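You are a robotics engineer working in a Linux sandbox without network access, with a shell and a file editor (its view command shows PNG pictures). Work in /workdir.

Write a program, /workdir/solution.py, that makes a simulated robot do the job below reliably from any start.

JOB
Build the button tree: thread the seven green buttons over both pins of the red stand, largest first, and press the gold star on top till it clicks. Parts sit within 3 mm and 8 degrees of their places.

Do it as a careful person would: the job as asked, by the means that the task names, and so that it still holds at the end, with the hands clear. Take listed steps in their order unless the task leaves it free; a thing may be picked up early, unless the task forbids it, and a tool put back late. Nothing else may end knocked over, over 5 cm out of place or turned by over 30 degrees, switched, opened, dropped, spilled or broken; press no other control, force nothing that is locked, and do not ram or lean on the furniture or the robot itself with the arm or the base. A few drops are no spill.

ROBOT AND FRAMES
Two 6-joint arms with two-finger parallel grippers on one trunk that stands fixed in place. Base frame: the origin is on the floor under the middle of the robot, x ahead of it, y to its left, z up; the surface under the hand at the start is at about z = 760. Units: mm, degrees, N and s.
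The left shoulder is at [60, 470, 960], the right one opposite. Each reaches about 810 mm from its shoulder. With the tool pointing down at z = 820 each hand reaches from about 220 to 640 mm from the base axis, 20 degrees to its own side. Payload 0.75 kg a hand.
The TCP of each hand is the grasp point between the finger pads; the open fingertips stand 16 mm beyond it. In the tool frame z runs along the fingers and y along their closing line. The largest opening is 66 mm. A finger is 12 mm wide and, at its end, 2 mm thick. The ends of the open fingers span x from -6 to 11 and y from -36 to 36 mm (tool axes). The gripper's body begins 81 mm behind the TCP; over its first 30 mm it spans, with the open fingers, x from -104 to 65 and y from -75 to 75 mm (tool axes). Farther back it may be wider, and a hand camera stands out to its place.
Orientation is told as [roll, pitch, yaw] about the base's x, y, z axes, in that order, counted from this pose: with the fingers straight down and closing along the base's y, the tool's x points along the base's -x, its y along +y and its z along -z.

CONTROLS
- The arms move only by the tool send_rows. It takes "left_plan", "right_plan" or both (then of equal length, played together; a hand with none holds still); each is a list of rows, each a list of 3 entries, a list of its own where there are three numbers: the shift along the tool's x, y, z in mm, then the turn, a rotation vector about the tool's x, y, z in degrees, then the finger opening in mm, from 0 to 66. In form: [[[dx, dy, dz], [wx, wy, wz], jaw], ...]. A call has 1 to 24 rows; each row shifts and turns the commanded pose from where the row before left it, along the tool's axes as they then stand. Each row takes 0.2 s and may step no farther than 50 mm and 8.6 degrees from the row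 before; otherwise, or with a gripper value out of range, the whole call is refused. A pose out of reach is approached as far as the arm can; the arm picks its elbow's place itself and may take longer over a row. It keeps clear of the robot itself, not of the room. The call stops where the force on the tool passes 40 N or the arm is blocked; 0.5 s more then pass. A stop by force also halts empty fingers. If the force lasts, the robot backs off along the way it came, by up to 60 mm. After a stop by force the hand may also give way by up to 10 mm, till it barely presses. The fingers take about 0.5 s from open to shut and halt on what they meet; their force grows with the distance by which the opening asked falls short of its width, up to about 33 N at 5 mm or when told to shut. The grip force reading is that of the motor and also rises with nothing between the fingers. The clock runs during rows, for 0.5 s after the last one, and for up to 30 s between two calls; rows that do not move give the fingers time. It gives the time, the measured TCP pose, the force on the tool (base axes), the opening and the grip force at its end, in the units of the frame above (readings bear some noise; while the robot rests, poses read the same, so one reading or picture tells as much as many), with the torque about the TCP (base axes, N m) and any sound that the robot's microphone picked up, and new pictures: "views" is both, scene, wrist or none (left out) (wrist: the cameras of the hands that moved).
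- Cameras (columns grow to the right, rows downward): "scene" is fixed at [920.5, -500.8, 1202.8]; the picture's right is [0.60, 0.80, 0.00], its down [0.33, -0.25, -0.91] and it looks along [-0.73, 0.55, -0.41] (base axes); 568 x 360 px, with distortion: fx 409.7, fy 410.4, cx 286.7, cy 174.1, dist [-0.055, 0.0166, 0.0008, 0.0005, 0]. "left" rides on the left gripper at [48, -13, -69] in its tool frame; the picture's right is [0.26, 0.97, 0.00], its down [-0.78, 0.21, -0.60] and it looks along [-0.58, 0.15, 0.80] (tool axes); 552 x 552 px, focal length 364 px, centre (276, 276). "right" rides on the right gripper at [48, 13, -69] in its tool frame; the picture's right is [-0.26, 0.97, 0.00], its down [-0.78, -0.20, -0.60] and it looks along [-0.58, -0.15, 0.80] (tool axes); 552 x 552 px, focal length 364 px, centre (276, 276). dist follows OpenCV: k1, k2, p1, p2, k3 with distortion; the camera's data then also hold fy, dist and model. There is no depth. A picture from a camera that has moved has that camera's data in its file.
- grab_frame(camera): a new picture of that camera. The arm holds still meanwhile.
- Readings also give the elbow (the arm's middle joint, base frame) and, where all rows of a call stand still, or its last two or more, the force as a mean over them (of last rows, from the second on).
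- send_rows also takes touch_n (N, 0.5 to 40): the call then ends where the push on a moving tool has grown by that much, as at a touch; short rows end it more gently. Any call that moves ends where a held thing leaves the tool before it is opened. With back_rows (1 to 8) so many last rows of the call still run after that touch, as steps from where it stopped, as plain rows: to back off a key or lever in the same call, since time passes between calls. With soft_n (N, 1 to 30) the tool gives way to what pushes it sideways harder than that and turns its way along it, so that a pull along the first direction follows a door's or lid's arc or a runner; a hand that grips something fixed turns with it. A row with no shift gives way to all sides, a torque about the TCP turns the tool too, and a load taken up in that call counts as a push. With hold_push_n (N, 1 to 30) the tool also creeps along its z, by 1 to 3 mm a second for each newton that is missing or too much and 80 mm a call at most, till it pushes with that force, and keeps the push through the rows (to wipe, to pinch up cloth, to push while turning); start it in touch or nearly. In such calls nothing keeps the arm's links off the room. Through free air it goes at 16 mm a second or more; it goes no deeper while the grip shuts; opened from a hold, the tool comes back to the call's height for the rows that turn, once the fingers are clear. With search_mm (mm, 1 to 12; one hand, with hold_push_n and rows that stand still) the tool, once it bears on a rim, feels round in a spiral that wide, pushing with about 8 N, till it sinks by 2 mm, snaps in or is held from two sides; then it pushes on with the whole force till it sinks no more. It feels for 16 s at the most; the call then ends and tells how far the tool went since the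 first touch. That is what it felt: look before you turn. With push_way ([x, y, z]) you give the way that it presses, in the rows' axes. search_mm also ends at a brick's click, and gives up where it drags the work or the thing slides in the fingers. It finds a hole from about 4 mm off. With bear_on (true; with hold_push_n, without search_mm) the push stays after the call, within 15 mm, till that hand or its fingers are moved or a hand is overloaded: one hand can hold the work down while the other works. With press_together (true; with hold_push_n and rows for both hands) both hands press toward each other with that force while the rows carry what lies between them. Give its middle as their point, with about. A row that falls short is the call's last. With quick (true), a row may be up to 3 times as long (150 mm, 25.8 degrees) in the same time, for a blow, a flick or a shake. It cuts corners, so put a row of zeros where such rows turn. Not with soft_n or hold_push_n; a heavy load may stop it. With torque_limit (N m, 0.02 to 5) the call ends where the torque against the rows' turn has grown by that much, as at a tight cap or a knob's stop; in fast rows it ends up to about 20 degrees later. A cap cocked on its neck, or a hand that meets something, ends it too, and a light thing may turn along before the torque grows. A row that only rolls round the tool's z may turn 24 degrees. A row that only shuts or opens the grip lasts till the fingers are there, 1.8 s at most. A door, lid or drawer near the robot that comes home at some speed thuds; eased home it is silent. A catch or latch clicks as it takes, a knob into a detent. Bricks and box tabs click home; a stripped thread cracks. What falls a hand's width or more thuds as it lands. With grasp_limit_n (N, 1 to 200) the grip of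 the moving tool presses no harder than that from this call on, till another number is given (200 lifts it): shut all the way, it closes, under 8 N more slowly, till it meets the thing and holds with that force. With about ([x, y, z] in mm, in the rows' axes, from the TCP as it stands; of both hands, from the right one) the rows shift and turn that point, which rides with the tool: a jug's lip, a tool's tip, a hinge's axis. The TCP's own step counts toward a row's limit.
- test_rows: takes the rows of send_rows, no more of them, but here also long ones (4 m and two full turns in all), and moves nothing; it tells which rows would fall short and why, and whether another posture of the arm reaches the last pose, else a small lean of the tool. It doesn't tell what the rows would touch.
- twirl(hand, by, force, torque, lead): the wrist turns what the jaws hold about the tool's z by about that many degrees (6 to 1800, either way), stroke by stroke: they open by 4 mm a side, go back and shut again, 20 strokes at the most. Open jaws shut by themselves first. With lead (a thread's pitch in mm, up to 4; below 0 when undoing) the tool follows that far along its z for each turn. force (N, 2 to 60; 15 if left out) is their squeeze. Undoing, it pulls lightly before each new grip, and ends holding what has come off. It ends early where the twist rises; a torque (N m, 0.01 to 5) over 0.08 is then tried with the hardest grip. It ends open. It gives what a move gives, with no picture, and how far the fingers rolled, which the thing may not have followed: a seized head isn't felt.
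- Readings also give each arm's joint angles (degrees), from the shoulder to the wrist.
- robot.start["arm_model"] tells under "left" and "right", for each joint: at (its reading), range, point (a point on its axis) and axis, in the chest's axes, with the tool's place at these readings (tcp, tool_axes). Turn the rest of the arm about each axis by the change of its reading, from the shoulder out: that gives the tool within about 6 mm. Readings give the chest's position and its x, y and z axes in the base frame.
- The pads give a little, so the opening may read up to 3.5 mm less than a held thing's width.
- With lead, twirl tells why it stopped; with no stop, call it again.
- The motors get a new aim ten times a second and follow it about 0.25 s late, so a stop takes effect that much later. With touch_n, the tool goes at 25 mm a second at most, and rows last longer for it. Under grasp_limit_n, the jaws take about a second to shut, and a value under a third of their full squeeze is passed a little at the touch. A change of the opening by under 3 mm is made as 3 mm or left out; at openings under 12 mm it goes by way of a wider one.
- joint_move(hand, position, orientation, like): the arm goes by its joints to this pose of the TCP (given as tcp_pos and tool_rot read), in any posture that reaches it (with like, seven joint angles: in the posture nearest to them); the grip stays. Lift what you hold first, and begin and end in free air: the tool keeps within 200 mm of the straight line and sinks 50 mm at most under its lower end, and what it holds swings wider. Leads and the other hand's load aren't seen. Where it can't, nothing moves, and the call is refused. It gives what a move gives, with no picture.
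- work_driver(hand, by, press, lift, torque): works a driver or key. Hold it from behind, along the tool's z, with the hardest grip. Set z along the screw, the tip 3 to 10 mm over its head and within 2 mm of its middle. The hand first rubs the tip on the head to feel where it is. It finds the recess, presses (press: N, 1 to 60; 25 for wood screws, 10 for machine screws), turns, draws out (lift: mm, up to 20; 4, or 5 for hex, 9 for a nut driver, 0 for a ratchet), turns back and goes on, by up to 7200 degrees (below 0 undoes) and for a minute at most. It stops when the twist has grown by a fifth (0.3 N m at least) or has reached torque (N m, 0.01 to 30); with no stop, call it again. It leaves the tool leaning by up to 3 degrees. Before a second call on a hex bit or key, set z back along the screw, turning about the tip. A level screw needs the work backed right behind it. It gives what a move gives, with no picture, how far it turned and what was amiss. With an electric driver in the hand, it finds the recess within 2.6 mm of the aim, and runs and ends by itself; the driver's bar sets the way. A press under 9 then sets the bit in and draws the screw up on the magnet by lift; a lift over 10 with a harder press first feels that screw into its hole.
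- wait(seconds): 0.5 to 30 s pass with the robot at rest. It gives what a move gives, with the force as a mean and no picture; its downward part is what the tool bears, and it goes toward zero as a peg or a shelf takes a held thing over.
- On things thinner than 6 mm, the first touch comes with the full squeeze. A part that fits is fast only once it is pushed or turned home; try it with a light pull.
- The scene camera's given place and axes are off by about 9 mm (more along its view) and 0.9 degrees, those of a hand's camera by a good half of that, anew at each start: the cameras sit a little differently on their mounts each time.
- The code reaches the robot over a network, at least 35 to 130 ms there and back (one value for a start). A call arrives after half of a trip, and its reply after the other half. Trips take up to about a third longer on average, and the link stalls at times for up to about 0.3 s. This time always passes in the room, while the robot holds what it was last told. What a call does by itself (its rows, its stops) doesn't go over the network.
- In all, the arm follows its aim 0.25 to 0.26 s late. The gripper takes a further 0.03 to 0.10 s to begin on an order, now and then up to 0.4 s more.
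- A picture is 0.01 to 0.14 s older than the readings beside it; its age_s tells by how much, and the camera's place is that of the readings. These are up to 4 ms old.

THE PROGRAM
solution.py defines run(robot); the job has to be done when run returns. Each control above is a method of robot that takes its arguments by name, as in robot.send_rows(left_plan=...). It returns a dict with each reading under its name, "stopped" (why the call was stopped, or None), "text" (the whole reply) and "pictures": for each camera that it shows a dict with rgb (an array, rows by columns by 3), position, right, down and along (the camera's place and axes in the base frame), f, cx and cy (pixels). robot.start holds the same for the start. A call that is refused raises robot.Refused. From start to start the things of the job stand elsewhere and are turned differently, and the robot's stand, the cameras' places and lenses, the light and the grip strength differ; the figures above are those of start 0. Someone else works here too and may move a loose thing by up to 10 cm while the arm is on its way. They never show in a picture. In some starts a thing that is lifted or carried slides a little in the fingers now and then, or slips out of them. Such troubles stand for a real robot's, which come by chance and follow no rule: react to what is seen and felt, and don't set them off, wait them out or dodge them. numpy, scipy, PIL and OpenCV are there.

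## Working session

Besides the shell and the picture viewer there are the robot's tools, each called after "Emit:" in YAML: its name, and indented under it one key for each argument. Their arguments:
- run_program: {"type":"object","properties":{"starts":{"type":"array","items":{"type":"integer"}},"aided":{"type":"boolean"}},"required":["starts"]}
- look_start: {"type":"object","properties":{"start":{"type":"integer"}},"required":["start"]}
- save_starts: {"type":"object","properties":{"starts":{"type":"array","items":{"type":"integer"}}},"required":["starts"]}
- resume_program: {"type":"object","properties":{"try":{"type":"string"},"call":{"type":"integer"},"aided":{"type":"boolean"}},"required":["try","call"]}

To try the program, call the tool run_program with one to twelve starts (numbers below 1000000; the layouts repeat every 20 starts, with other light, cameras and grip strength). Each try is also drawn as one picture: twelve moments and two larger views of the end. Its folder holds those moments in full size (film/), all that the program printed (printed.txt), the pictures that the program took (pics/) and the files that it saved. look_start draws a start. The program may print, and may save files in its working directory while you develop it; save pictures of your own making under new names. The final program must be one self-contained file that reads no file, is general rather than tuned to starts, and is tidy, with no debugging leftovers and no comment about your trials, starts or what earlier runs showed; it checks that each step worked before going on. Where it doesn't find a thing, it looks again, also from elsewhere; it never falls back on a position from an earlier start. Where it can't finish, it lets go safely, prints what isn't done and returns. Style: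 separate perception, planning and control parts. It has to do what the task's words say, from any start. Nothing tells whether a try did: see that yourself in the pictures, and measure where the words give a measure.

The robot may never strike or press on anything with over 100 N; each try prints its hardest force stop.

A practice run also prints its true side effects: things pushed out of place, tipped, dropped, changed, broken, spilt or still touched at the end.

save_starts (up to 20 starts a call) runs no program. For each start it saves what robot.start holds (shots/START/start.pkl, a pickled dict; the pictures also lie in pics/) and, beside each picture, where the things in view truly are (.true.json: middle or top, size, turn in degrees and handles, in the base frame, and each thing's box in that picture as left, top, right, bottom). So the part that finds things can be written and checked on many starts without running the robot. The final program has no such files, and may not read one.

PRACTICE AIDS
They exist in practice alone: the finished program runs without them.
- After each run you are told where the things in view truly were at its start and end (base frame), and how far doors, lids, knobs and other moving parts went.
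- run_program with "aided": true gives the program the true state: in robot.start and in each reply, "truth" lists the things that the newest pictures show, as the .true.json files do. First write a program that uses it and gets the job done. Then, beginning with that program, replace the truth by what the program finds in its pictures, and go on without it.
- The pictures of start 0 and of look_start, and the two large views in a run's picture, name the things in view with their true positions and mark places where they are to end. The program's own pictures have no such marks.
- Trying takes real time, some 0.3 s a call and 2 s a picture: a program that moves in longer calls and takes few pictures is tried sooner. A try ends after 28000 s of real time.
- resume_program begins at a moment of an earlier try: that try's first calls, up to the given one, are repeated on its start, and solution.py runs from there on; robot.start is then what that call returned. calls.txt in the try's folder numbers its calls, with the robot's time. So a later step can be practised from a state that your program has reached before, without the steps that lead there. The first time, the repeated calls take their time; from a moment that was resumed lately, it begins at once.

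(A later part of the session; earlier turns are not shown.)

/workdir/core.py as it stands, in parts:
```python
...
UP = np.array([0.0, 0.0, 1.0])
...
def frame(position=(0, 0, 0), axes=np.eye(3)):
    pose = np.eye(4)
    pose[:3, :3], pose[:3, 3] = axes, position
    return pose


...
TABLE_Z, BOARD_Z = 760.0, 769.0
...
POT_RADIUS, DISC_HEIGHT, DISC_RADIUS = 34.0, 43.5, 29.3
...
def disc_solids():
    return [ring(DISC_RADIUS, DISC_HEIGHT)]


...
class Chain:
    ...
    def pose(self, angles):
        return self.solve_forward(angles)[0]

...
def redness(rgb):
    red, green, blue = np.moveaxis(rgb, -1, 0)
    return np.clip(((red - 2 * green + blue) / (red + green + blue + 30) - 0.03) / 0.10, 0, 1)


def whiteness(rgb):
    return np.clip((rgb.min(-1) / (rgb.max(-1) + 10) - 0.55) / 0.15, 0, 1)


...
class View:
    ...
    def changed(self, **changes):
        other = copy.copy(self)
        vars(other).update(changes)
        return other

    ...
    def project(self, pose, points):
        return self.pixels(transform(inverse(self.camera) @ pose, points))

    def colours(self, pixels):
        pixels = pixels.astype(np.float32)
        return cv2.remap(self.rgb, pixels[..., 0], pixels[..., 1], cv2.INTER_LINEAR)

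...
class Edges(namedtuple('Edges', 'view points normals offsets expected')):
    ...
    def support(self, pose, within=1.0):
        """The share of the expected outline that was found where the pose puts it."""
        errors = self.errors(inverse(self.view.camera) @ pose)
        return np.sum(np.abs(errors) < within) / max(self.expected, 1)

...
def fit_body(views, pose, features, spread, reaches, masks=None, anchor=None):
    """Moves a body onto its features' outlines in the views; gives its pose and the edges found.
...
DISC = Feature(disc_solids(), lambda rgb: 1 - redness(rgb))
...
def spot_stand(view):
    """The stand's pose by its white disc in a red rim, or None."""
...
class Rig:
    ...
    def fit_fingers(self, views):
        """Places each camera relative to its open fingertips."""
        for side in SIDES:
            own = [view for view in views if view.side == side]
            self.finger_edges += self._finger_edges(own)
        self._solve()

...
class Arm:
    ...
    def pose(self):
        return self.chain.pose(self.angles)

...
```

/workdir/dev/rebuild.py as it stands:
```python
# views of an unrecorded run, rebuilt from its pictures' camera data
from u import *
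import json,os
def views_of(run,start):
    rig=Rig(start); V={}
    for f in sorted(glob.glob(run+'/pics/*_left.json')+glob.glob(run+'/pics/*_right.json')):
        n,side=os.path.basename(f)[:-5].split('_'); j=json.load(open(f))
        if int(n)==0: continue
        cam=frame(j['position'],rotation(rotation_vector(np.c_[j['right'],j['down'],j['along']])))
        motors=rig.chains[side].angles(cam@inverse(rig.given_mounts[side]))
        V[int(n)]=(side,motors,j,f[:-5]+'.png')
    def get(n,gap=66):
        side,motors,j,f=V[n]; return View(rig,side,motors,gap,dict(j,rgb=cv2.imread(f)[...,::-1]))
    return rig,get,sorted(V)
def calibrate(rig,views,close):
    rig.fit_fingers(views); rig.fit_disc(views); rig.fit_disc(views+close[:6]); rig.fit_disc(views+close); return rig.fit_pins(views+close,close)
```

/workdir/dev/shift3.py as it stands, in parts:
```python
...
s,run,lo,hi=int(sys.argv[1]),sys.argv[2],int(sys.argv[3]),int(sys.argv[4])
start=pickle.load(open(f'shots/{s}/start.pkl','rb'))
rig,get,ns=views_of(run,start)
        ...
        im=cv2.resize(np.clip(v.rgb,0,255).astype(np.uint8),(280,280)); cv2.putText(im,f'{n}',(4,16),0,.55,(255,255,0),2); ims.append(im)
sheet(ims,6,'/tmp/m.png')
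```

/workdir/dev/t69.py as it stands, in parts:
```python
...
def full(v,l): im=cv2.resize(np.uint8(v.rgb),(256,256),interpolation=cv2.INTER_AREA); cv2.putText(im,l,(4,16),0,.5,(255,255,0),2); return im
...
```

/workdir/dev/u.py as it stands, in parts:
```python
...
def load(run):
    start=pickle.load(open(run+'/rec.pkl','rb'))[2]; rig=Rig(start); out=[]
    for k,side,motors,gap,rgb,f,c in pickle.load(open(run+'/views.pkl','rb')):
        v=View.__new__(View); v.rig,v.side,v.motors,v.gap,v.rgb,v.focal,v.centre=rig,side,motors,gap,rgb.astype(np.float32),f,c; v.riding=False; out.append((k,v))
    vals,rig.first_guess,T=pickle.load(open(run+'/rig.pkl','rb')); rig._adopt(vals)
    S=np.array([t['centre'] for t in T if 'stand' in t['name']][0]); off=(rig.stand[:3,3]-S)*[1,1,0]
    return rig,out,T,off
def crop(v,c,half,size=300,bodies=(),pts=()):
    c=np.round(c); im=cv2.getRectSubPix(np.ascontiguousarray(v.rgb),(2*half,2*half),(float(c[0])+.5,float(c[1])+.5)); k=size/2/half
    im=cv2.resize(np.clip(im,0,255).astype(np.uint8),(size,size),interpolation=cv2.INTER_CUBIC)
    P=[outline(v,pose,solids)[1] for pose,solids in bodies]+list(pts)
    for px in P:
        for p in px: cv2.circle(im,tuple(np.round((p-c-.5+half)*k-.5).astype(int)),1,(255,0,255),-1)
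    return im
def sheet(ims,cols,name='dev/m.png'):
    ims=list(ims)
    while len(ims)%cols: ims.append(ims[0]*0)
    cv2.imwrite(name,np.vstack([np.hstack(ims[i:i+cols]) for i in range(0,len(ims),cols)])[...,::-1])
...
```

Emit:
run_program:
  starts: [601204,612335,623412,634500,645626,656743,667854,678961,689017,690125,701238,712349]
  aided: false

```text
start 601204: the program ran to its end; ended at 431 s after 212 calls; force stops 0; side effects: none; picture: runs/029_start601204/film.png
truly, at the start (base frame, mm): jumbo button middle [509.0, -237.0, 774.0], turned 45.0 degrees; jumbo button middle [534.0, 7.0, 773.0], turned -142.0 degrees; jumbo button middle [507.0, 219.0, 771.0], turned 78.0 degrees; jumbo button middle [415.0, -376.0, 774.0], turned 168.0 degrees; jumbo button middle [345.0, -44.0, 774.0], turned -131.0 degrees; jumbo button middle [451.0, 51.0, 774.0], turned 3.0 degrees; jumbo button middle [408.0, -166.0, 774.0], turned -131.0 degrees; star topper middle [425.0, -247.0, 779.0], turned -136.0 degrees; tree stand middle [465.0, -100.0, 842.0], turned -90.0 degrees; button tree board middle [425.0, -100.0, 769.0], turned -90.0 degrees; foam square sheet middle [639.0, 80.0, 763.0], turned -73.0 degrees; paper top hat middle [681.0, -99.0, 764.0], turned -3.0 degrees; clear tape runner cap middle [728.0, 19.0, 768.0], turned 46.0 degrees
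truly, at the end (base frame, mm): jumbo button middle [465.0, -102.0, 840.0], turned 90.0 degrees; jumbo button middle [465.0, -102.0, 850.0], turned -90.0 degrees; jumbo button middle [465.0, -102.0, 860.0], turned -90.0 degrees; jumbo button middle [466.0, -102.0, 870.0], turned 90.0 degrees; jumbo button middle [465.0, -102.0, 880.0], turned -90.0 degrees; jumbo button middle [465.0, -102.0, 890.0], turned 90.0 degrees; jumbo button middle [465.0, -102.0, 900.0], turned -90.0 degrees; star topper middle [466.0, -102.0, 931.0], turned 92.0 degrees; snow stamp middle [585.0, -620.0, 773.0], turned -88.0 degrees; tree stand middle [466.0, -102.0, 842.0], turned -90.0 degrees; button tree board middle [428.0, -102.0, 769.0], turned -90.0 degrees; red card front middle [645.0, 515.0, 760.0], turned -87.0 degrees
Done: the seven buttons are threaded and the star has clicked home.

start 612335: the program ran to its end; ended at 486 s after 232 calls; force stops 0; side effects: none; picture: runs/029_start612335/film.png
truly, at the start (base frame, mm): jumbo button middle [408.0, -172.0, 774.0], turned -106.0 degrees; jumbo button middle [389.0, 76.0, 774.0], turned -33.0 degrees; jumbo button middle [422.0, -26.0, 774.0], turned -140.0 degrees; jumbo button middle [528.0, 28.0, 774.0], turned -167.0 degrees; jumbo button middle [480.0, 116.0, 774.0], turned 54.0 degrees; jumbo button middle [394.0, -285.0, 774.0], turned 115.0 degrees; jumbo button middle [499.0, 205.0, 774.0], turned 89.0 degrees; star topper middle [549.0, -354.0, 778.0], turned -62.0 degrees; button tree board middle [475.0, -50.0, 769.0], turned -90.0 degrees; tree stand middle [515.0, -50.0, 842.0], turned -90.0 degrees; foam square sheet middle [689.0, 130.0, 763.0], turned -73.0 degrees
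truly, at the end (base frame, mm): jumbo button middle [514.0, -48.0, 840.0], turned 91.0 degrees; jumbo button middle [514.0, -48.0, 850.0], turned -89.0 degrees; jumbo button middle [514.0, -48.0, 860.0], turned -89.0 degrees; jumbo button middle [514.0, -48.0, 870.0], turned -89.0 degrees; jumbo button middle [514.0, -48.0, 880.0], turned 91.0 degrees; jumbo button middle [514.0, -48.0, 890.0], turned -89.0 degrees; jumbo button middle [514.0, -48.0, 900.0], turned -89.0 degrees; star topper middle [515.0, -49.0, 931.0], turned 92.0 degrees; snow stamp middle [635.0, -570.0, 773.0], turned -88.0 degrees
Done: the seven buttons are threaded and the star has clicked home.

start 623412: the program ran to its end; ended at 451 s after 222 calls; force stops 0; side effects: none; picture: runs/029_start623412/film.png
truly, at the start (base frame, mm): jumbo button middle [363.0, -235.0, 772.0], turned 22.0 degrees; jumbo button middle [425.0, 228.0, 774.0], turned -115.0 degrees; jumbo button middle [439.0, 140.0, 774.0], turned 40.0 degrees; jumbo button middle [361.0, -21.0, 771.0], turned -124.0 degrees; jumbo button middle [383.0, -118.0, 774.0], turned 113.0 degrees; jumbo button middle [445.0, -4.0, 774.0], turned -130.0 degrees; jumbo button middle [362.0, 201.0, 770.0], turned -92.0 degrees; star topper middle [434.0, -179.0, 779.0], turned -136.0 degrees; tree stand middle [515.0, 50.0, 842.0], turned -90.0 degrees; button tree board middle [475.0, 50.0, 769.0], turned -90.0 degrees; foam square sheet middle [689.0, 230.0, 763.0], turned -73.0 degrees
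truly, at the end (base frame, mm): jumbo button middle [513.0, 52.0, 840.0], turned 90.0 degrees; jumbo button middle [513.0, 52.0, 850.0], turned 90.0 degrees; jumbo button middle [514.0, 52.0, 860.0], turned 90.0 degrees; jumbo button middle [514.0, 52.0, 870.0], turned -90.0 degrees; jumbo button middle [514.0, 52.0, 880.0], turned 90.0 degrees; jumbo button middle [513.0, 51.0, 890.0], turned -91.0 degrees; jumbo button middle [514.0, 51.0, 900.0], turned 87.0 degrees; star topper middle [514.0, 51.0, 931.0], turned 92.0 degrees; snow stamp middle [635.0, -470.0, 773.0], turned -88.0 degrees
Trying again: the 52 mm button does not lie as it was seen.
Done: the seven buttons are threaded and the star has clicked home.

start 634500: the program ran to its end; ended at 443 s after 217 calls; force stops 0; side effects: none; picture: runs/029_start634500/film.png
truly, at the start (base frame, mm): jumbo button middle [423.0, 32.0, 774.0], turned -89.0 degrees; jumbo button middle [544.0, -188.0, 771.0], turned 97.0 degrees; jumbo button middle [350.0, -37.0, 774.0], turned 111.0 degrees; jumbo button middle [375.0, -306.0, 774.0], turned -64.0 degrees; jumbo button middle [392.0, 180.0, 774.0], turned -129.0 degrees; jumbo button middle [533.0, -34.0, 773.0], turned 106.0 degrees; jumbo button middle [342.0, -95.0, 774.0], turned -166.0 degrees; star topper middle [350.0, -178.0, 779.0], turned -154.0 degrees; tree stand middle [465.0, -100.0, 842.0], turned -90.0 degrees; button tree board middle [425.0, -100.0, 769.0], turned -90.0 degrees; paper top hat middle [681.0, -98.0, 764.0], turned -3.0 degrees; white card scrap middle [695.0, -99.0, 762.0], its own corners [[665.0, -35.0, 762.0], [660.0, -163.0, 762.0], [733.0, -162.0, 762.0], [731.0, -35.0, 762.0]],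 100% lying open
truly, at the end (base frame, mm): jumbo button middle [463.0, -101.0, 840.0], turned -89.0 degrees; jumbo button middle [463.0, -101.0, 850.0], turned 91.0 degrees; jumbo button middle [463.0, -101.0, 860.0], turned 91.0 degrees; jumbo button middle [463.0, -101.0, 870.0], turned 91.0 degrees; jumbo button middle [463.0, -101.0, 880.0], turned 91.0 degrees; jumbo button middle [463.0, -101.0, 890.0], turned 91.0 degrees; jumbo button middle [463.0, -101.0, 900.0], turned -89.0 degrees; star topper middle [463.0, -101.0, 931.0], turned 91.0 degrees; snow stamp middle [585.0, -620.0, 773.0], turned -88.0 degrees; tree stand middle [463.0, -101.0, 842.0], turned -89.0 degrees; button tree board middle [425.0, -100.0, 769.0], turned -90.0 degrees
Done: the seven buttons are threaded and the star has clicked home.

start 645626: the program ran to its end; ended at 396 s after 187 calls; force stops 0; side effects: none; picture: runs/029_start645626/film.png
truly, at the start (base frame, mm): jumbo button middle [486.0, -186.0, 774.0], turned 98.0 degrees; jumbo button middle [389.0, 378.0, 774.0], turned -21.0 degrees; jumbo button middle [354.0, 178.0, 774.0], turned -81.0 degrees; jumbo button middle [496.0, -27.0, 774.0], turned -5.0 degrees; jumbo button middle [457.0, 191.0, 774.0], turned -123.0 degrees; jumbo button middle [343.0, -67.0, 774.0], turned -78.0 degrees; jumbo button middle [534.0, 191.0, 772.0], turned -42.0 degrees; star topper middle [310.0, 84.0, 774.0], turned 146.0 degrees; tree stand middle [465.0, 100.0, 842.0], turned -90.0 degrees; button tree board middle [425.0, 100.0, 769.0], turned -90.0 degrees; paper top hat middle [681.0, 102.0, 764.0], turned -3.0 degrees
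truly, at the end (base frame, mm): jumbo button middle [463.0, 101.0, 840.0], turned -92.0 degrees; jumbo button middle [463.0, 101.0, 850.0], turned 88.0 degrees; jumbo button middle [463.0, 101.0, 860.0], turned -92.0 degrees; jumbo button middle [463.0, 101.0, 870.0], turned -92.0 degrees; jumbo button middle [463.0, 101.0, 880.0], turned -92.0 degrees; jumbo button middle [463.0, 101.0, 890.0], turned -92.0 degrees; jumbo button middle [463.0, 101.0, 900.0], turned -92.0 degrees; star topper middle [464.0, 100.0, 931.0], turned 84.0 degrees; snow stamp middle [585.0, -420.0, 773.0], turned -88.0 degrees; noel stamp middle [635.0, -460.0, 773.0], turned -98.0 degrees; joy stamp middle [640.0, -395.0, 773.0], turned -85.0 degrees; tree stand middle [464.0, 100.0, 842.0], turned -92.0 degrees; button tree board middle [425.0, 100.0, 769.0], turned -90.0 degrees
Done: the seven buttons are threaded and the star has clicked home.

start 656743: the program ran to its end; ended at 439 s after 216 calls; force stops 0; side effects: none; picture: runs/029_start656743/film.png
truly, at the start (base frame, mm): jumbo button middle [370.0, 53.0, 774.0], turned -20.0 degrees; jumbo button middle [474.0, 196.0, 774.0], turned -157.0 degrees; jumbo button middle [326.0, 156.0, 774.0], turned -166.0 degrees; jumbo button middle [317.0, -77.0, 773.0], turned 19.0 degrees; jumbo button middle [389.0, 134.0, 774.0], turned 160.0 degrees; jumbo button middle [536.0, -28.0, 771.0], turned 140.0 degrees; jumbo button middle [408.0, 218.0, 774.0], turned -57.0 degrees; star topper middle [334.0, -252.0, 775.0], turned -179.0 degrees; tree stand middle [465.0, 50.0, 842.0], turned -90.0 degrees; button tree board middle [425.0, 50.0, 769.0], turned -90.0 degrees; foam square sheet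 middle [639.0, 230.0, 763.0], turned -73.0 degrees; clear tape runner cap middle [728.0, 169.0, 768.0], turned 46.0 degrees; eraser middle [780.0, 375.0, 766.0], turned -78.0 degrees
truly, at the end (base frame, mm): jumbo button middle [464.0, 51.0, 840.0], turned -90.0 degrees; jumbo button middle [464.0, 51.0, 850.0], turned -90.0 degrees; jumbo button middle [464.0, 51.0, 860.0], turned 90.0 degrees; jumbo button middle [464.0, 51.0, 870.0], turned 90.0 degrees; jumbo button middle [464.0, 51.0, 880.0], turned 90.0 degrees; jumbo button middle [464.0, 51.0, 890.0], turned 90.0 degrees; jumbo button middle [464.0, 51.0, 900.0], turned 90.0 degrees; star topper middle [464.0, 51.0, 931.0], turned 87.0 degrees; snow stamp middle [585.0, -470.0, 773.0], turned -88.0 degrees; joy stamp middle [640.0, -445.0, 773.0], turned -85.0 degrees; noel stamp middle [635.0, -510.0, 773.0], turned -98.0 degrees
Done: the seven buttons are threaded and the star has clicked home.

start 667854: the program ran to its end; ended at 461 s after 234 calls; force stops 0; side effects: none; picture: runs/029_start667854/film.png
truly, at the start (base frame, mm): jumbo button middle [324.0, -204.0, 774.0], turned 3.0 degrees; jumbo button middle [313.0, 105.0, 772.0], turned -152.0 degrees; jumbo button middle [355.0, 275.0, 774.0], turned -173.0 degrees; jumbo button middle [386.0, 68.0, 774.0], turned -176.0 degrees; jumbo button middle [434.0, -20.0, 774.0], turned 121.0 degrees; jumbo button middle [352.0, -84.0, 774.0], turned 132.0 degrees; jumbo button middle [395.0, 178.0, 774.0], turned -93.0 degrees; star topper middle [557.0, -211.0, 770.0], turned 40.0 degrees; tree stand middle [465.0, 100.0, 842.0], turned -90.0 degrees; button tree board middle [425.0, 100.0, 769.0],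 turned -90.0 degrees; paper top hat middle [681.0, 102.0, 764.0], turned -3.0 degrees
truly, at the end (base frame, mm): jumbo button middle [463.0, 101.0, 840.0], turned -90.0 degrees; jumbo button middle [463.0, 101.0, 850.0], turned -90.0 degrees; jumbo button middle [463.0, 101.0, 860.0], turned -90.0 degrees; jumbo button middle [463.0, 101.0, 870.0], turned 90.0 degrees; jumbo button middle [463.0, 101.0, 880.0], turned 90.0 degrees; jumbo button middle [463.0, 101.0, 890.0], turned 90.0 degrees; jumbo button middle [464.0, 101.0, 900.0], turned -90.0 degrees; star topper middle [464.0, 101.0, 931.0], turned 97.0 degrees; snow stamp middle [585.0, -420.0, 773.0], turned -88.0 degrees; noel stamp middle [635.0, -460.0, 773.0], turned -98.0 degrees; joy stamp middle [640.0, -395.0, 773.0], turned -85.0 degrees; tree stand middle [464.0, 101.0, 842.0], turned -90.0 degrees; button tree board middle [425.0, 100.0, 769.0], turned -90.0 degrees
Done: the seven buttons are threaded and the star has clicked home.

start 678961: the program ran to its end; ended at 510 s after 239 calls; force stops 0; side effects: none; picture: runs/029_start678961/film.png
truly, at the start (base frame, mm): jumbo button middle [356.0, -65.0, 774.0], turned 35.0 degrees; jumbo button middle [504.0, -145.0, 774.0], turned -1.0 degrees; jumbo button middle [316.0, 85.0, 773.0], turned 40.0 degrees; jumbo button middle [521.0, -316.0, 774.0], turned -70.0 degrees; jumbo button middle [523.0, 228.0, 774.0], turned -86.0 degrees; jumbo button middle [536.0, 129.0, 771.0], turned -34.0 degrees; jumbo button middle [473.0, 16.0, 774.0], turned -144.0 degrees; star topper middle [458.0, -342.0, 779.0], turned 48.0 degrees; tree stand middle [465.0, -50.0, 842.0], turned -90.0 degrees; button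 tree board middle [425.0, -50.0, 769.0], turned -90.0 degrees; foam square sheet middle [639.0, 130.0, 763.0], turned -73.0 degrees; eraser middle [780.0, 275.0, 766.0], turned -78.0 degrees; red card front middle [645.0, 565.0, 760.0], turned -87.0 degrees
truly, at the end (base frame, mm): jumbo button middle [463.0, -51.0, 840.0], turned 90.0 degrees; jumbo button middle [463.0, -51.0, 850.0], turned -90.0 degrees; jumbo button middle [463.0, -51.0, 860.0], turned -90.0 degrees; jumbo button middle [463.0, -51.0, 870.0], turned 90.0 degrees; jumbo button middle [463.0, -50.0, 880.0], turned 90.0 degrees; jumbo button middle [463.0, -50.0, 890.0], turned 90.0 degrees; jumbo button middle [464.0, -50.0, 900.0], turned 90.0 degrees; star topper middle [464.0, -51.0, 931.0], turned 92.0 degrees; snow stamp middle [585.0, -570.0, 773.0], turned -88.0 degrees; joy stamp middle [640.0, -545.0, 773.0], turned -85.0 degrees
Done: the seven buttons are threaded and the star has clicked home.

start 689017: the program ran to its end; ended at 553 s after 263 calls; force stops 0; side effects: none; picture: runs/029_start689017/film.png
truly, at the start (base frame, mm): jumbo button middle [461.0, -214.0, 774.0], turned 13.0 degrees; jumbo button middle [453.0, 262.0, 774.0], turned 25.0 degrees; jumbo button middle [321.0, 113.0, 774.0], turned 102.0 degrees; jumbo button middle [258.0, -77.0, 771.0], turned 29.0 degrees; jumbo button middle [489.0, 49.0, 771.0], turned -106.0 degrees; jumbo button middle [296.0, 38.0, 774.0], turned 141.0 degrees; jumbo button middle [331.0, -61.0, 774.0], turned 132.0 degrees; star topper middle [248.0, -136.0, 770.0], turned -176.0 degrees; tree stand middle [415.0, -50.0, 842.0], turned -90.0 degrees; button tree board middle [375.0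, -50.0, 769.0], turned -90.0 degrees; foam square sheet middle [589.0, 130.0, 763.0], turned -73.0 degrees
truly, at the end (base frame, mm): jumbo button middle [414.0, -52.0, 840.0], turned -90.0 degrees; jumbo button middle [414.0, -52.0, 850.0], turned 90.0 degrees; jumbo button middle [414.0, -52.0, 860.0], turned 90.0 degrees; jumbo button middle [414.0, -52.0, 870.0], turned -90.0 degrees; jumbo button middle [414.0, -52.0, 880.0], turned -90.0 degrees; jumbo button middle [415.0, -52.0, 890.0], turned 90.0 degrees; jumbo button middle [415.0, -52.0, 900.0], turned -90.0 degrees; star topper middle [415.0, -52.0, 931.0], turned 85.0 degrees; snow stamp middle [535.0, -570.0, 773.0], turned -88.0 degrees; joy stamp middle [590.0, -545.0, 773.0], turned -85.0 degrees; red card front middle [595.0, 565.0, 760.0], turned -87.0 degrees; noel stamp middle [585.0, -610.0, 773.0], turned -98.0 degrees; tree stand middle [415.0, -52.0, 842.0], turned -90.0 degrees
Trying again: the 52 mm button does not lie as it was seen.
Done: the seven buttons are threaded and the star has clicked home.

start 690125: the program ran to its end; ended at 473 s after 223 calls; force stops 0; side effects: none; picture: runs/029_start690125/film.png
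truly, at the start (base frame, mm): jumbo button middle [430.0, -62.0, 774.0], turned 39.0 degrees; jumbo button middle [327.0, 242.0, 774.0], turned -116.0 degrees; jumbo button middle [266.0, -17.0, 773.0], turned -35.0 degrees; jumbo button middle [276.0, -187.0, 774.0], turned 47.0 degrees; jumbo button middle [256.0, 67.0, 770.0], turned -98.0 degrees; jumbo button middle [255.0, 127.0, 769.0], turned 35.0 degrees; jumbo button middle [345.0, -10.0, 774.0], turned 139.0 degrees; star topper middle [380.0, -182.0, 779.0], turned 108.0 degrees; tree stand middle [415.0, 50.0, 842.0], turned -90.0 degrees; button tree board middle [375.0, 50.0, 769.0], turned -90.0 degrees; foam square sheet middle [589.0, 230.0, 763.0], turned -73.0 degrees
truly, at the end (base frame, mm): jumbo button middle [415.0, 51.0, 840.0], turned 90.0 degrees; jumbo button middle [415.0, 51.0, 850.0], turned 90.0 degrees; jumbo button middle [415.0, 51.0, 860.0], turned 90.0 degrees; jumbo button middle [415.0, 51.0, 870.0], turned 90.0 degrees; jumbo button middle [415.0, 51.0, 880.0], turned 90.0 degrees; jumbo button middle [414.0, 52.0, 890.0], turned 90.0 degrees; jumbo button middle [414.0, 52.0, 900.0], turned 90.0 degrees; star topper middle [414.0, 51.0, 931.0], turned 90.0 degrees; snow stamp middle [535.0, -470.0, 773.0], turned -88.0 degrees; joy stamp middle [590.0, -445.0, 773.0], turned -85.0 degrees; noel stamp middle [585.0, -510.0, 773.0], turned -98.0 degrees; foam square sheet middle [589.0, 230.0, 763.0], turned -73.0 degrees; wash brush middle [615.0, -593.0, 765.0], turned -90.0 degrees
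Done: the seven buttons are threaded and the star has clicked home.

start 701238: the program ran to its end; ended at 784 s after 314 calls; force stops 0; side effects: none; picture: runs/029_start701238/film.png
truly, at the start (base frame, mm): jumbo button middle [493.0, -260.0, 771.0], turned -45.0 degrees; jumbo button middle [430.0, 252.0, 774.0], turned -134.0 degrees; jumbo button middle [463.0, -117.0, 774.0], turned -161.0 degrees; jumbo button middle [300.0, -270.0, 774.0], turned 61.0 degrees; jumbo button middle [495.0, 24.0, 770.0], turned -76.0 degrees; jumbo button middle [485.0, 114.0, 772.0], turned -86.0 degrees; jumbo button middle [361.0, -105.0, 774.0], turned 6.0 degrees; star topper middle [295.0, 43.0, 779.0], turned 17.0 degrees; tree stand middle [415.0, 0.0, 842.0], turned -90.0 degrees; button tree board middle [375.0, 0.0, 769.0], turned -90.0 degrees; paper top hat middle [631.0, 1.0, 764.0], turned -3.0 degrees; foam square sheet middle [589.0, 180.0, 763.0], turned -73.0 degrees; white card scrap middle [645.0, 1.0, 762.0], its own corners [[615.0, 64.0, 762.0], [610.0, -63.0, 762.0], [683.0, -62.0, 762.0], [681.0, 65.0, 762.0]], 100% lying open; clear tape runner cap middle [678.0, 119.0, 768.0], turned 46.0 degrees; grid mat middle [702.0, 0.0, 761.0], turned -90.0 degrees
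truly, at the end (base frame, mm): jumbo button middle [416.0, 0.0, 840.0], turned 90.0 degrees; jumbo button middle [416.0, 0.0, 850.0], turned 90.0 degrees; jumbo button middle [415.0, 0.0, 860.0], turned 90.0 degrees; jumbo button middle [394.0, -162.0, 789.0], turned -87.0 degrees; jumbo button middle [495.0, 24.0, 770.0], turned -76.0 degrees; jumbo button middle [485.0, 114.0, 772.0], turned -86.0 degrees; jumbo button middle [361.0, -105.0, 774.0], turned 6.0 degrees; star topper middle [295.0, 43.0, 779.0], turned 17.0 degrees; snow stamp middle [535.0, -520.0, 773.0], turned -88.0 degrees; joy stamp middle [590.0, -495.0, 773.0], turned -85.0 degrees; noel stamp middle [585.0, -560.0, 773.0], turned -98.0 degrees; red card front middle [595.0, 615.0, 760.0], turned -87.0 degrees
Looking again: the stand does not show.
Trying again: the right arm was stopped (stopped in row 19 (right hand): the held thing left the tool).
Trying again: the 40 mm button is no longer where it was seen.
Trying again: the 40 mm button is no longer where it was seen.
Trying again: the 40 mm button is no longer where it was seen.
Trying again: the 40 mm button is no longer where it was seen.
Trying again: the 40 mm button is no longer where it was seen.
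Trying again: the 40 mm button is no longer where it was seen.
Trying again: the 40 mm button is no longer where it was seen.
Trying again: the 40 mm button is no longer where it was seen.
Trying again: the 40 mm button is no longer where it was seen.
Trying again: the 40 mm button is no longer where it was seen.
Trying again: the 40 mm button is no longer where it was seen.
Not done: the 40 mm button could not be threaded. Not on the tree: the 40 mm button, the 35 mm button, the 30 mm button, the 25 mm button, the star.

start 712349: the program ran to its end; ended at 439 s after 202 calls; force stops 0; side effects: none; picture: runs/029_start712349/film.png
truly, at the start (base frame, mm): jumbo button middle [329.0, -111.0, 774.0], turned 80.0 degrees; jumbo button middle [391.0, 72.0, 774.0], turned -51.0 degrees; jumbo button middle [257.0, -21.0, 771.0], turned 49.0 degrees; jumbo button middle [290.0, -437.0, 774.0], turned 103.0 degrees; jumbo button middle [472.0, -2.0, 774.0], turned -164.0 degrees; jumbo button middle [407.0, -368.0, 774.0], turned -31.0 degrees; jumbo button middle [353.0, 153.0, 774.0], turned -76.0 degrees; star topper middle [492.0, -78.0, 775.0], turned 74.0 degrees; tree stand middle [415.0, -150.0, 842.0], turned -90.0 degrees; button tree board middle [375.0, -150.0, 769.0], turned -90.0 degrees; paper top hat middle [631.0, -148.0, 764.0], turned -3.0 degrees; white card scrap middle [645.0, -149.0, 762.0], its own corners [[615.0, -85.0, 762.0], [610.0, -213.0, 762.0], [683.0, -212.0, 762.0], [681.0, -85.0, 762.0]], 100% lying open; foam square sheet middle [589.0, 30.0, 763.0], turned -73.0 degrees; grid mat middle [702.0, -150.0, 761.0], turned -90.0 degrees
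truly, at the end (base frame, mm): jumbo button middle [414.0, -152.0, 840.0], turned 90.0 degrees; jumbo button middle [414.0, -152.0, 850.0], turned -90.0 degrees; jumbo button middle [414.0, -152.0, 860.0], turned -90.0 degrees; jumbo button middle [414.0, -152.0, 870.0], turned -90.0 degrees; jumbo button middle [414.0, -152.0, 880.0], turned -90.0 degrees; jumbo button middle [414.0, -152.0, 890.0], turned -90.0 degrees; jumbo button middle [414.0, -151.0, 900.0], turned -90.0 degrees; star topper middle [414.0, -151.0, 931.0], turned 86.0 degrees; tree stand middle [414.0, -151.0, 842.0], turned -90.0 degrees; button tree board middle [375.0, -150.0, 769.0], turned -90.0 degrees; snow stamp middle [535.0, -670.0, 773.0], turned -88.0 degrees; joy stamp middle [590.0, -645.0, 773.0], turned -85.0 degrees
Done: the seven buttons are threaded and the star has clicked home.
```

View /workdir/runs/029_start701238/film.png

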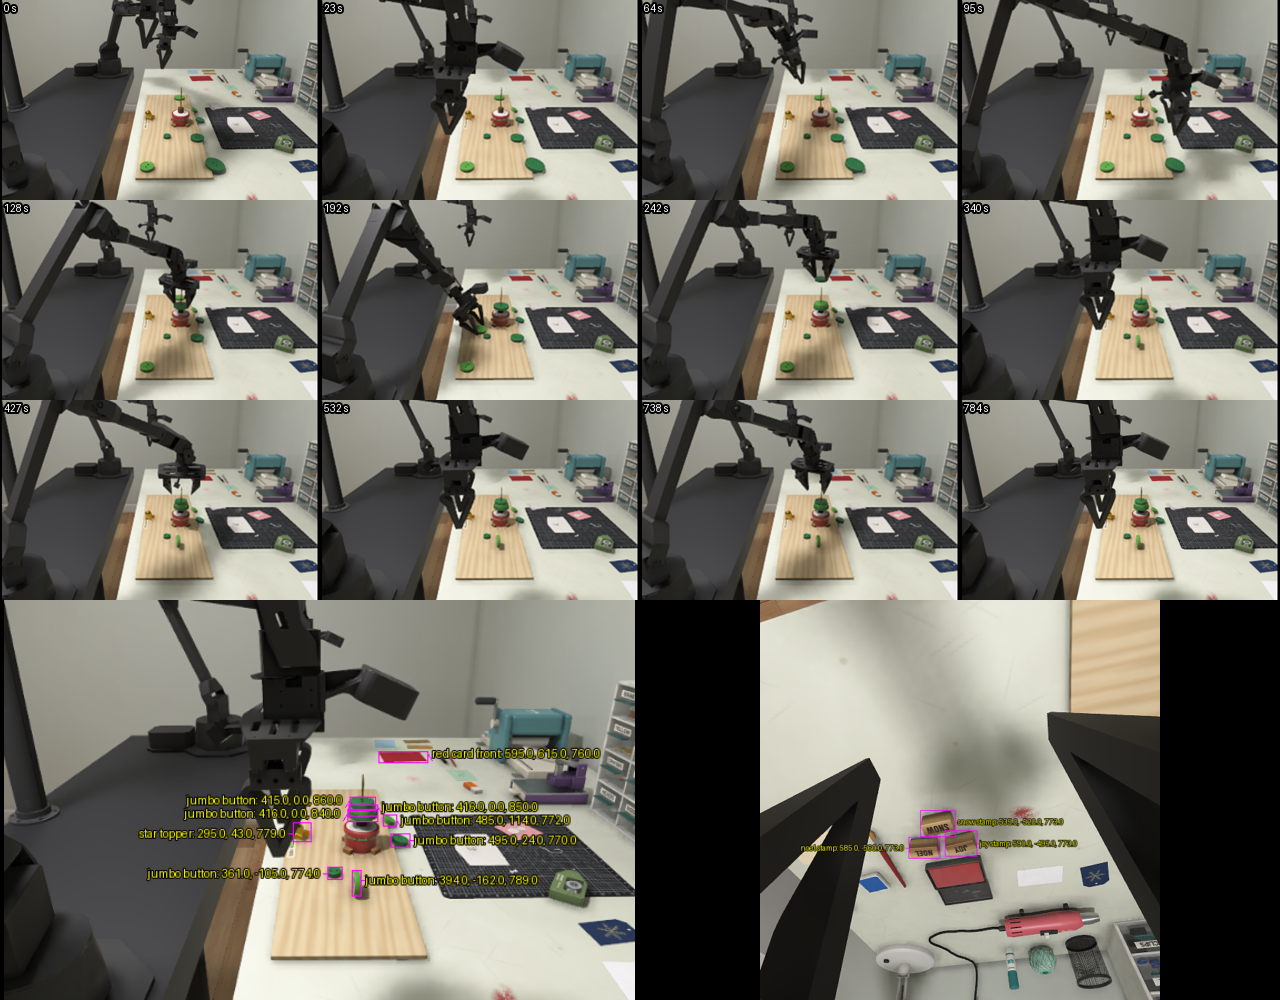

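Emit:
save_starts:
  starts: [701238,667854]

```text
shots/701238: start.pkl, pics/000_scene.true.json, pics/000_right.true.json, pics/000_left.true.json
shots/667854: start.pkl, pics/000_scene.true.json, pics/000_right.true.json, pics/000_left.true.json
```

```bash
cd /workdir; sed -n '/^def onto_holes/,/^def glimpses/p' src/35_parts.py | tail -n +8; ls runs/029_start701238/pics | grep png | sed 's/.png//;s/_right/r/;s/_left/l/' | tr '\n' ' '
```

```text
    first, second = (cv2.remap(likeness, *np.float32(60 + middles[:, None] + way * spokes).T[::-1], cv2.INTER_LINEAR)
                     for way in (-1, 1))
    score = (np.minimum(first, second) + first + second) / 3
    angle, middle = np.unravel_index(np.argmax(score), score.shape)
    return spun(pose @ frame([*HOLE_GRID * middles[middle], 0]), angles[angle]) if score.max() > 0.1 else None


def match(views, part, pose, features, spread, reaches, masks, anchor=None):
    """Fits a part in the views; its quality is the share of its outline that was found."""
    pose, found = fit_body(views, pose, features, spread, reaches, masks, anchor)
    matched = sum(edges.support(pose, 1.2) * edges.expected for edges in found)
    least = (0.3 if part is STAR else 0.4) * max(len(outline(view, pose, part.solids)[0]) for view in views)
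    return Sighting(part, pose, matched / max(sum(edges.expected for edges in found), least, 1))


def pinpoint(views, part, pose, spread, masks, reaches=(5, 3, 2.5), anchor=None):
    """The part fitted from a close guess, by its holes too where they show."""
    facing = [view for view in views if shows_holes(view, part, pose)]
    if len(facing) < len(views):
        seen = match(views, part, pose, [side_outline(part)], spread, reaches, masks, anchor)
        pose = onto_holes(facing, seen.pose) if facing and part is not STAR else None
        return seen if pose is None else seen._replace(pose=pose)
    pose = pose if part is STAR else onto_holes(views, pose)
    if pose is None:
        return Sighting(part, None, 0.0)
    return match(views, part, pose, [silhouette(part), *holes(part)], spread, reaches, masks, anchor)


def refine(views, part, pose, spread, masks, reaches=(12, 6, 3), anchor=None):
    """The part fitted from a rough guess."""
    pose = match(views, part, pose, [Feature(part.solids, COLOURS[part.kind])], spread, reaches, masks, anchor).pose
    return pinpoint(views, part, pose, spread, masks, anchor=anchor)


def glimpses(view, kind, tree):
000l 000r 000_scene 002l 003l 005l 006l 009r 010r 011r 013r 016l 017l 018l 021r 022r 024r 027l 028l 030l 033r 034r 036r 037r 039r 040r 042r 044r 047r 048r 049r 056r 059r 070r 073l 074l 077l 082l 085l 093r 094r 097r 104r 106r 119r 120r 121r 122r 128r 130r 142r 144r 145r 146r 151r 157r 158r 160r 162l 163l 164l 165l 168r 169r 170r 171r 172r 173r 175r 176r 177r 178r 179r 182l 183l 184l 185l 187r 188r 189r 190r 192r 193r 194r 195r 196r 197r 198r 201l 202l 203l 204l 206r 207r 208r 210r 211r 212r 213r 214r 215r 216r 217r 220l 221l 222l 223l 225r 226r 227r 228r 229r 231r 232r 233r 234r 235r 236r 238l 240l 241l 242l 244r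 245r 246r 247r 248r 249r 250r 252r 253r 254r 255r 257l 258l 259l 260l 263r 264r 265r 266r 267r 268r 269r 270r 271r 272r 273r 276l 277l 278l 279l 281r 282r 283r 284r 285r 286r 287r 289r 290r 291r 292r 294l 295l 296l 297l 299r 300r 302r 303r 304r 305r 306r 307r 308r 309r 310r 312l 313l 315l 316l 318r 319r 320r 321r 322r 323r 324r 325r 326r 327r 328r 331l 332l 333l 334l 336r 337r 338r 339r 340r 341r 342r 343r 344r 346r 347r 349l 350l 351l 352l 354r 355r 356r 357r 358r 359r 360r 361r 
```

```bash
cd /workdir && cat > dev/q1.py <<'E'
from rebuild import *
s=701238; run='runs/029_start701238'
start=pickle.load(open(f'shots/{s}/start.pkl','rb'))
rig,get,ns=views_of(run,start)
ims=[]
for n in (2,3,5,6,9,10,11,13,168,169,170,171,172,173,175,176,177,178):
    v=get(n); im=cv2.resize(np.clip(v.rgb,0,255).astype(np.uint8),(280,280)); cv2.putText(im,f'{n}',(4,16),0,.55,(255,255,0),2); ims.append(im)
sheet(ims,6,'/tmp/m.png')
views=[get(n) for n in ns[:8]]; rig.fit_fingers(views)
print(rig.values)
for v in views: print(v.side, spot_stand(v) is not None)
E
python3 dev/q1.py
```

```text
[ 0.    0.    0.    0.    0.    0.    0.    0.    0.    0.   -4.18  2.62  7.17  1.59 -0.27  0.92  0.    0.    0.    0.    0.    0.   -2.74 -4.47 -5.12 -1.34 -0.54 -0.51]
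left False
left False
left False
left False
right False
right False
right False
right False
```

View /tmp/m.png

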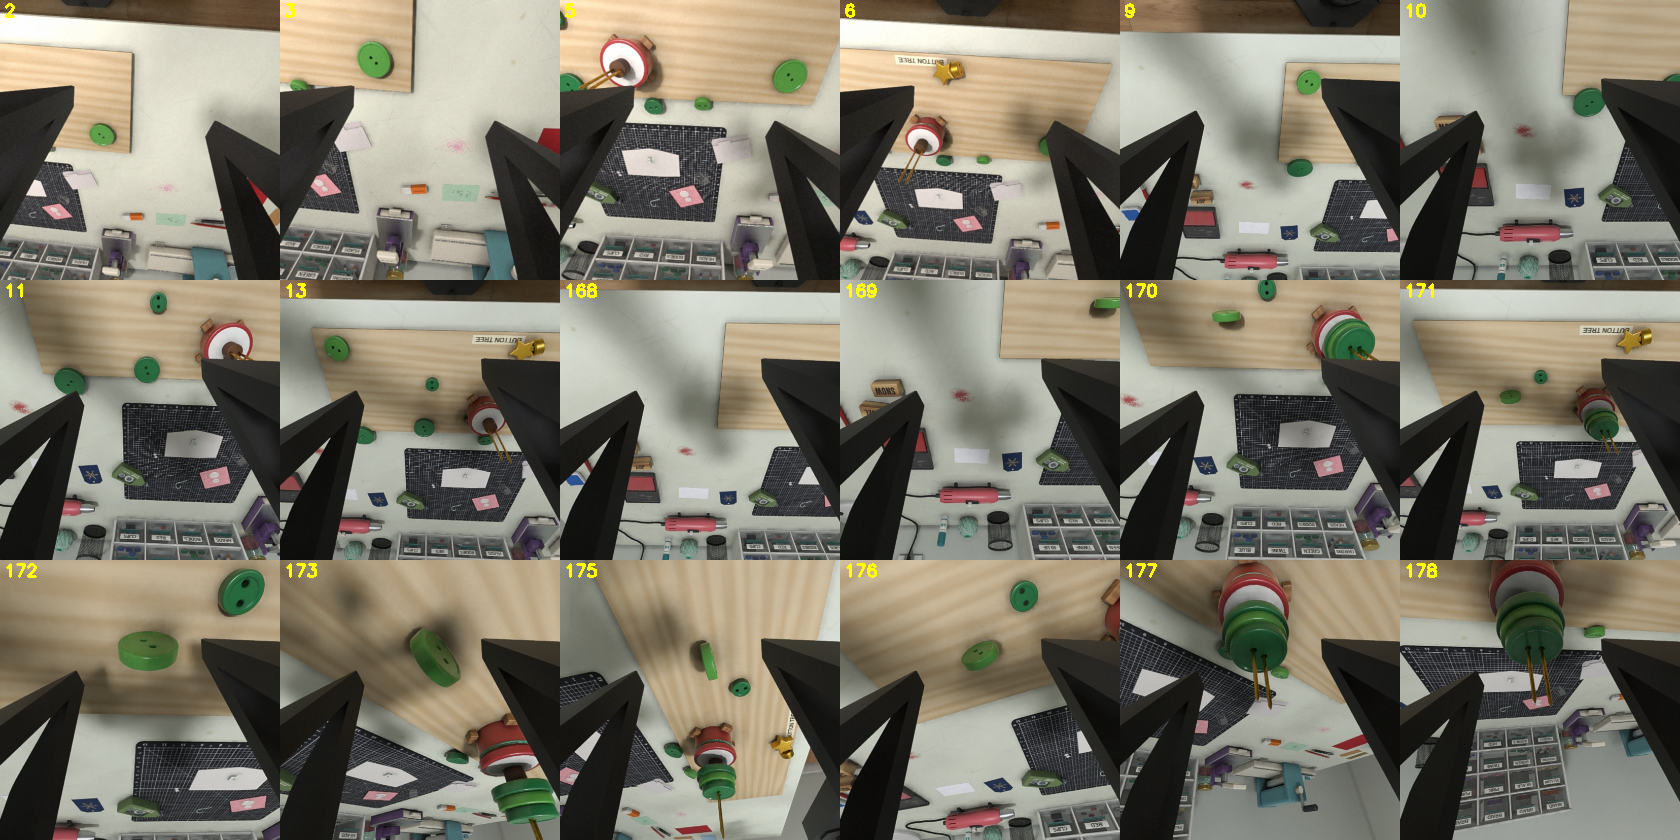

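```bash
cd /workdir && cat > dev/q2.py <<'E'
from rebuild import *
s=701238; run='runs/029_start701238'
start=pickle.load(open(f'shots/{s}/start.pkl','rb'))
rig,get,ns=views_of(run,start)
views=[get(n) for n in ns[:8]]; rig.fit_fingers(views); ims=[]
for n in (5,6,11,13):
    view=get(n)
    pitch = 2.0
    grid = np.stack(np.meshgrid(np.arange(200, 750, pitch), np.arange(-450, 450, pitch), indexing='ij'), -1)
    plane = view.colours(view.project(np.eye(4), np.dstack([grid, np.full(grid.shape[:2], BOARD_Z + DISC_HEIGHT)])))
    radii = pitch * np.hypot(*np.mgrid[-18:19, -18:19])
    rim, inner = np.abs(radii - DISC_RADIUS - 2) < 2.5, np.abs(radii - 0.7 * DISC_RADIUS) < 5
    score = (cv2.filter2D(redness(plane), -1, rim / rim.sum()) * cv2.filter2D(whiteness(plane) * plane.any(-1), -1, inner / inner.sum()))
    best = np.unravel_index(np.argmax(score), score.shape)
    p0=frame([*grid[best], BOARD_Z])
    pose, (edges,) = fit_body([view], p0, [DISC], [10, 10, 10, 3, 3, 0.01], (6, 4, 3))
    print(n,score[best],grid[best],pose[:3,3],edges.support(pose),len(edges.points),edges.expected)
    c=view.project(pose,DISC_HEIGHT*UP); ims.append(crop(view,c,70,400,[(pose,disc_solids())]))
    ims.append(crop(view.changed(rgb=np.dstack([255*redness(view.rgb)]*3).astype(np.float32)),c,70,400,[(p0,disc_solids())]))
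sheet(ims,4,'/tmp/m.png')
E
python3 dev/q2.py
```

```text
5 0.7481154 [716.  82.] [718.92  87.78 768.29] 0.14634146341463414 10 41
6 0.7795612 [720.  70.] [721.1   82.19 766.32] 0.21875 14 32
11 0.8098631 [748.  80.] [751.79  79.26 766.22] 0.21621621621621623 13 37
13 0.80179137 [746.  88.] [750.6   83.   770.39] 0.2903225806451613 12 31
```

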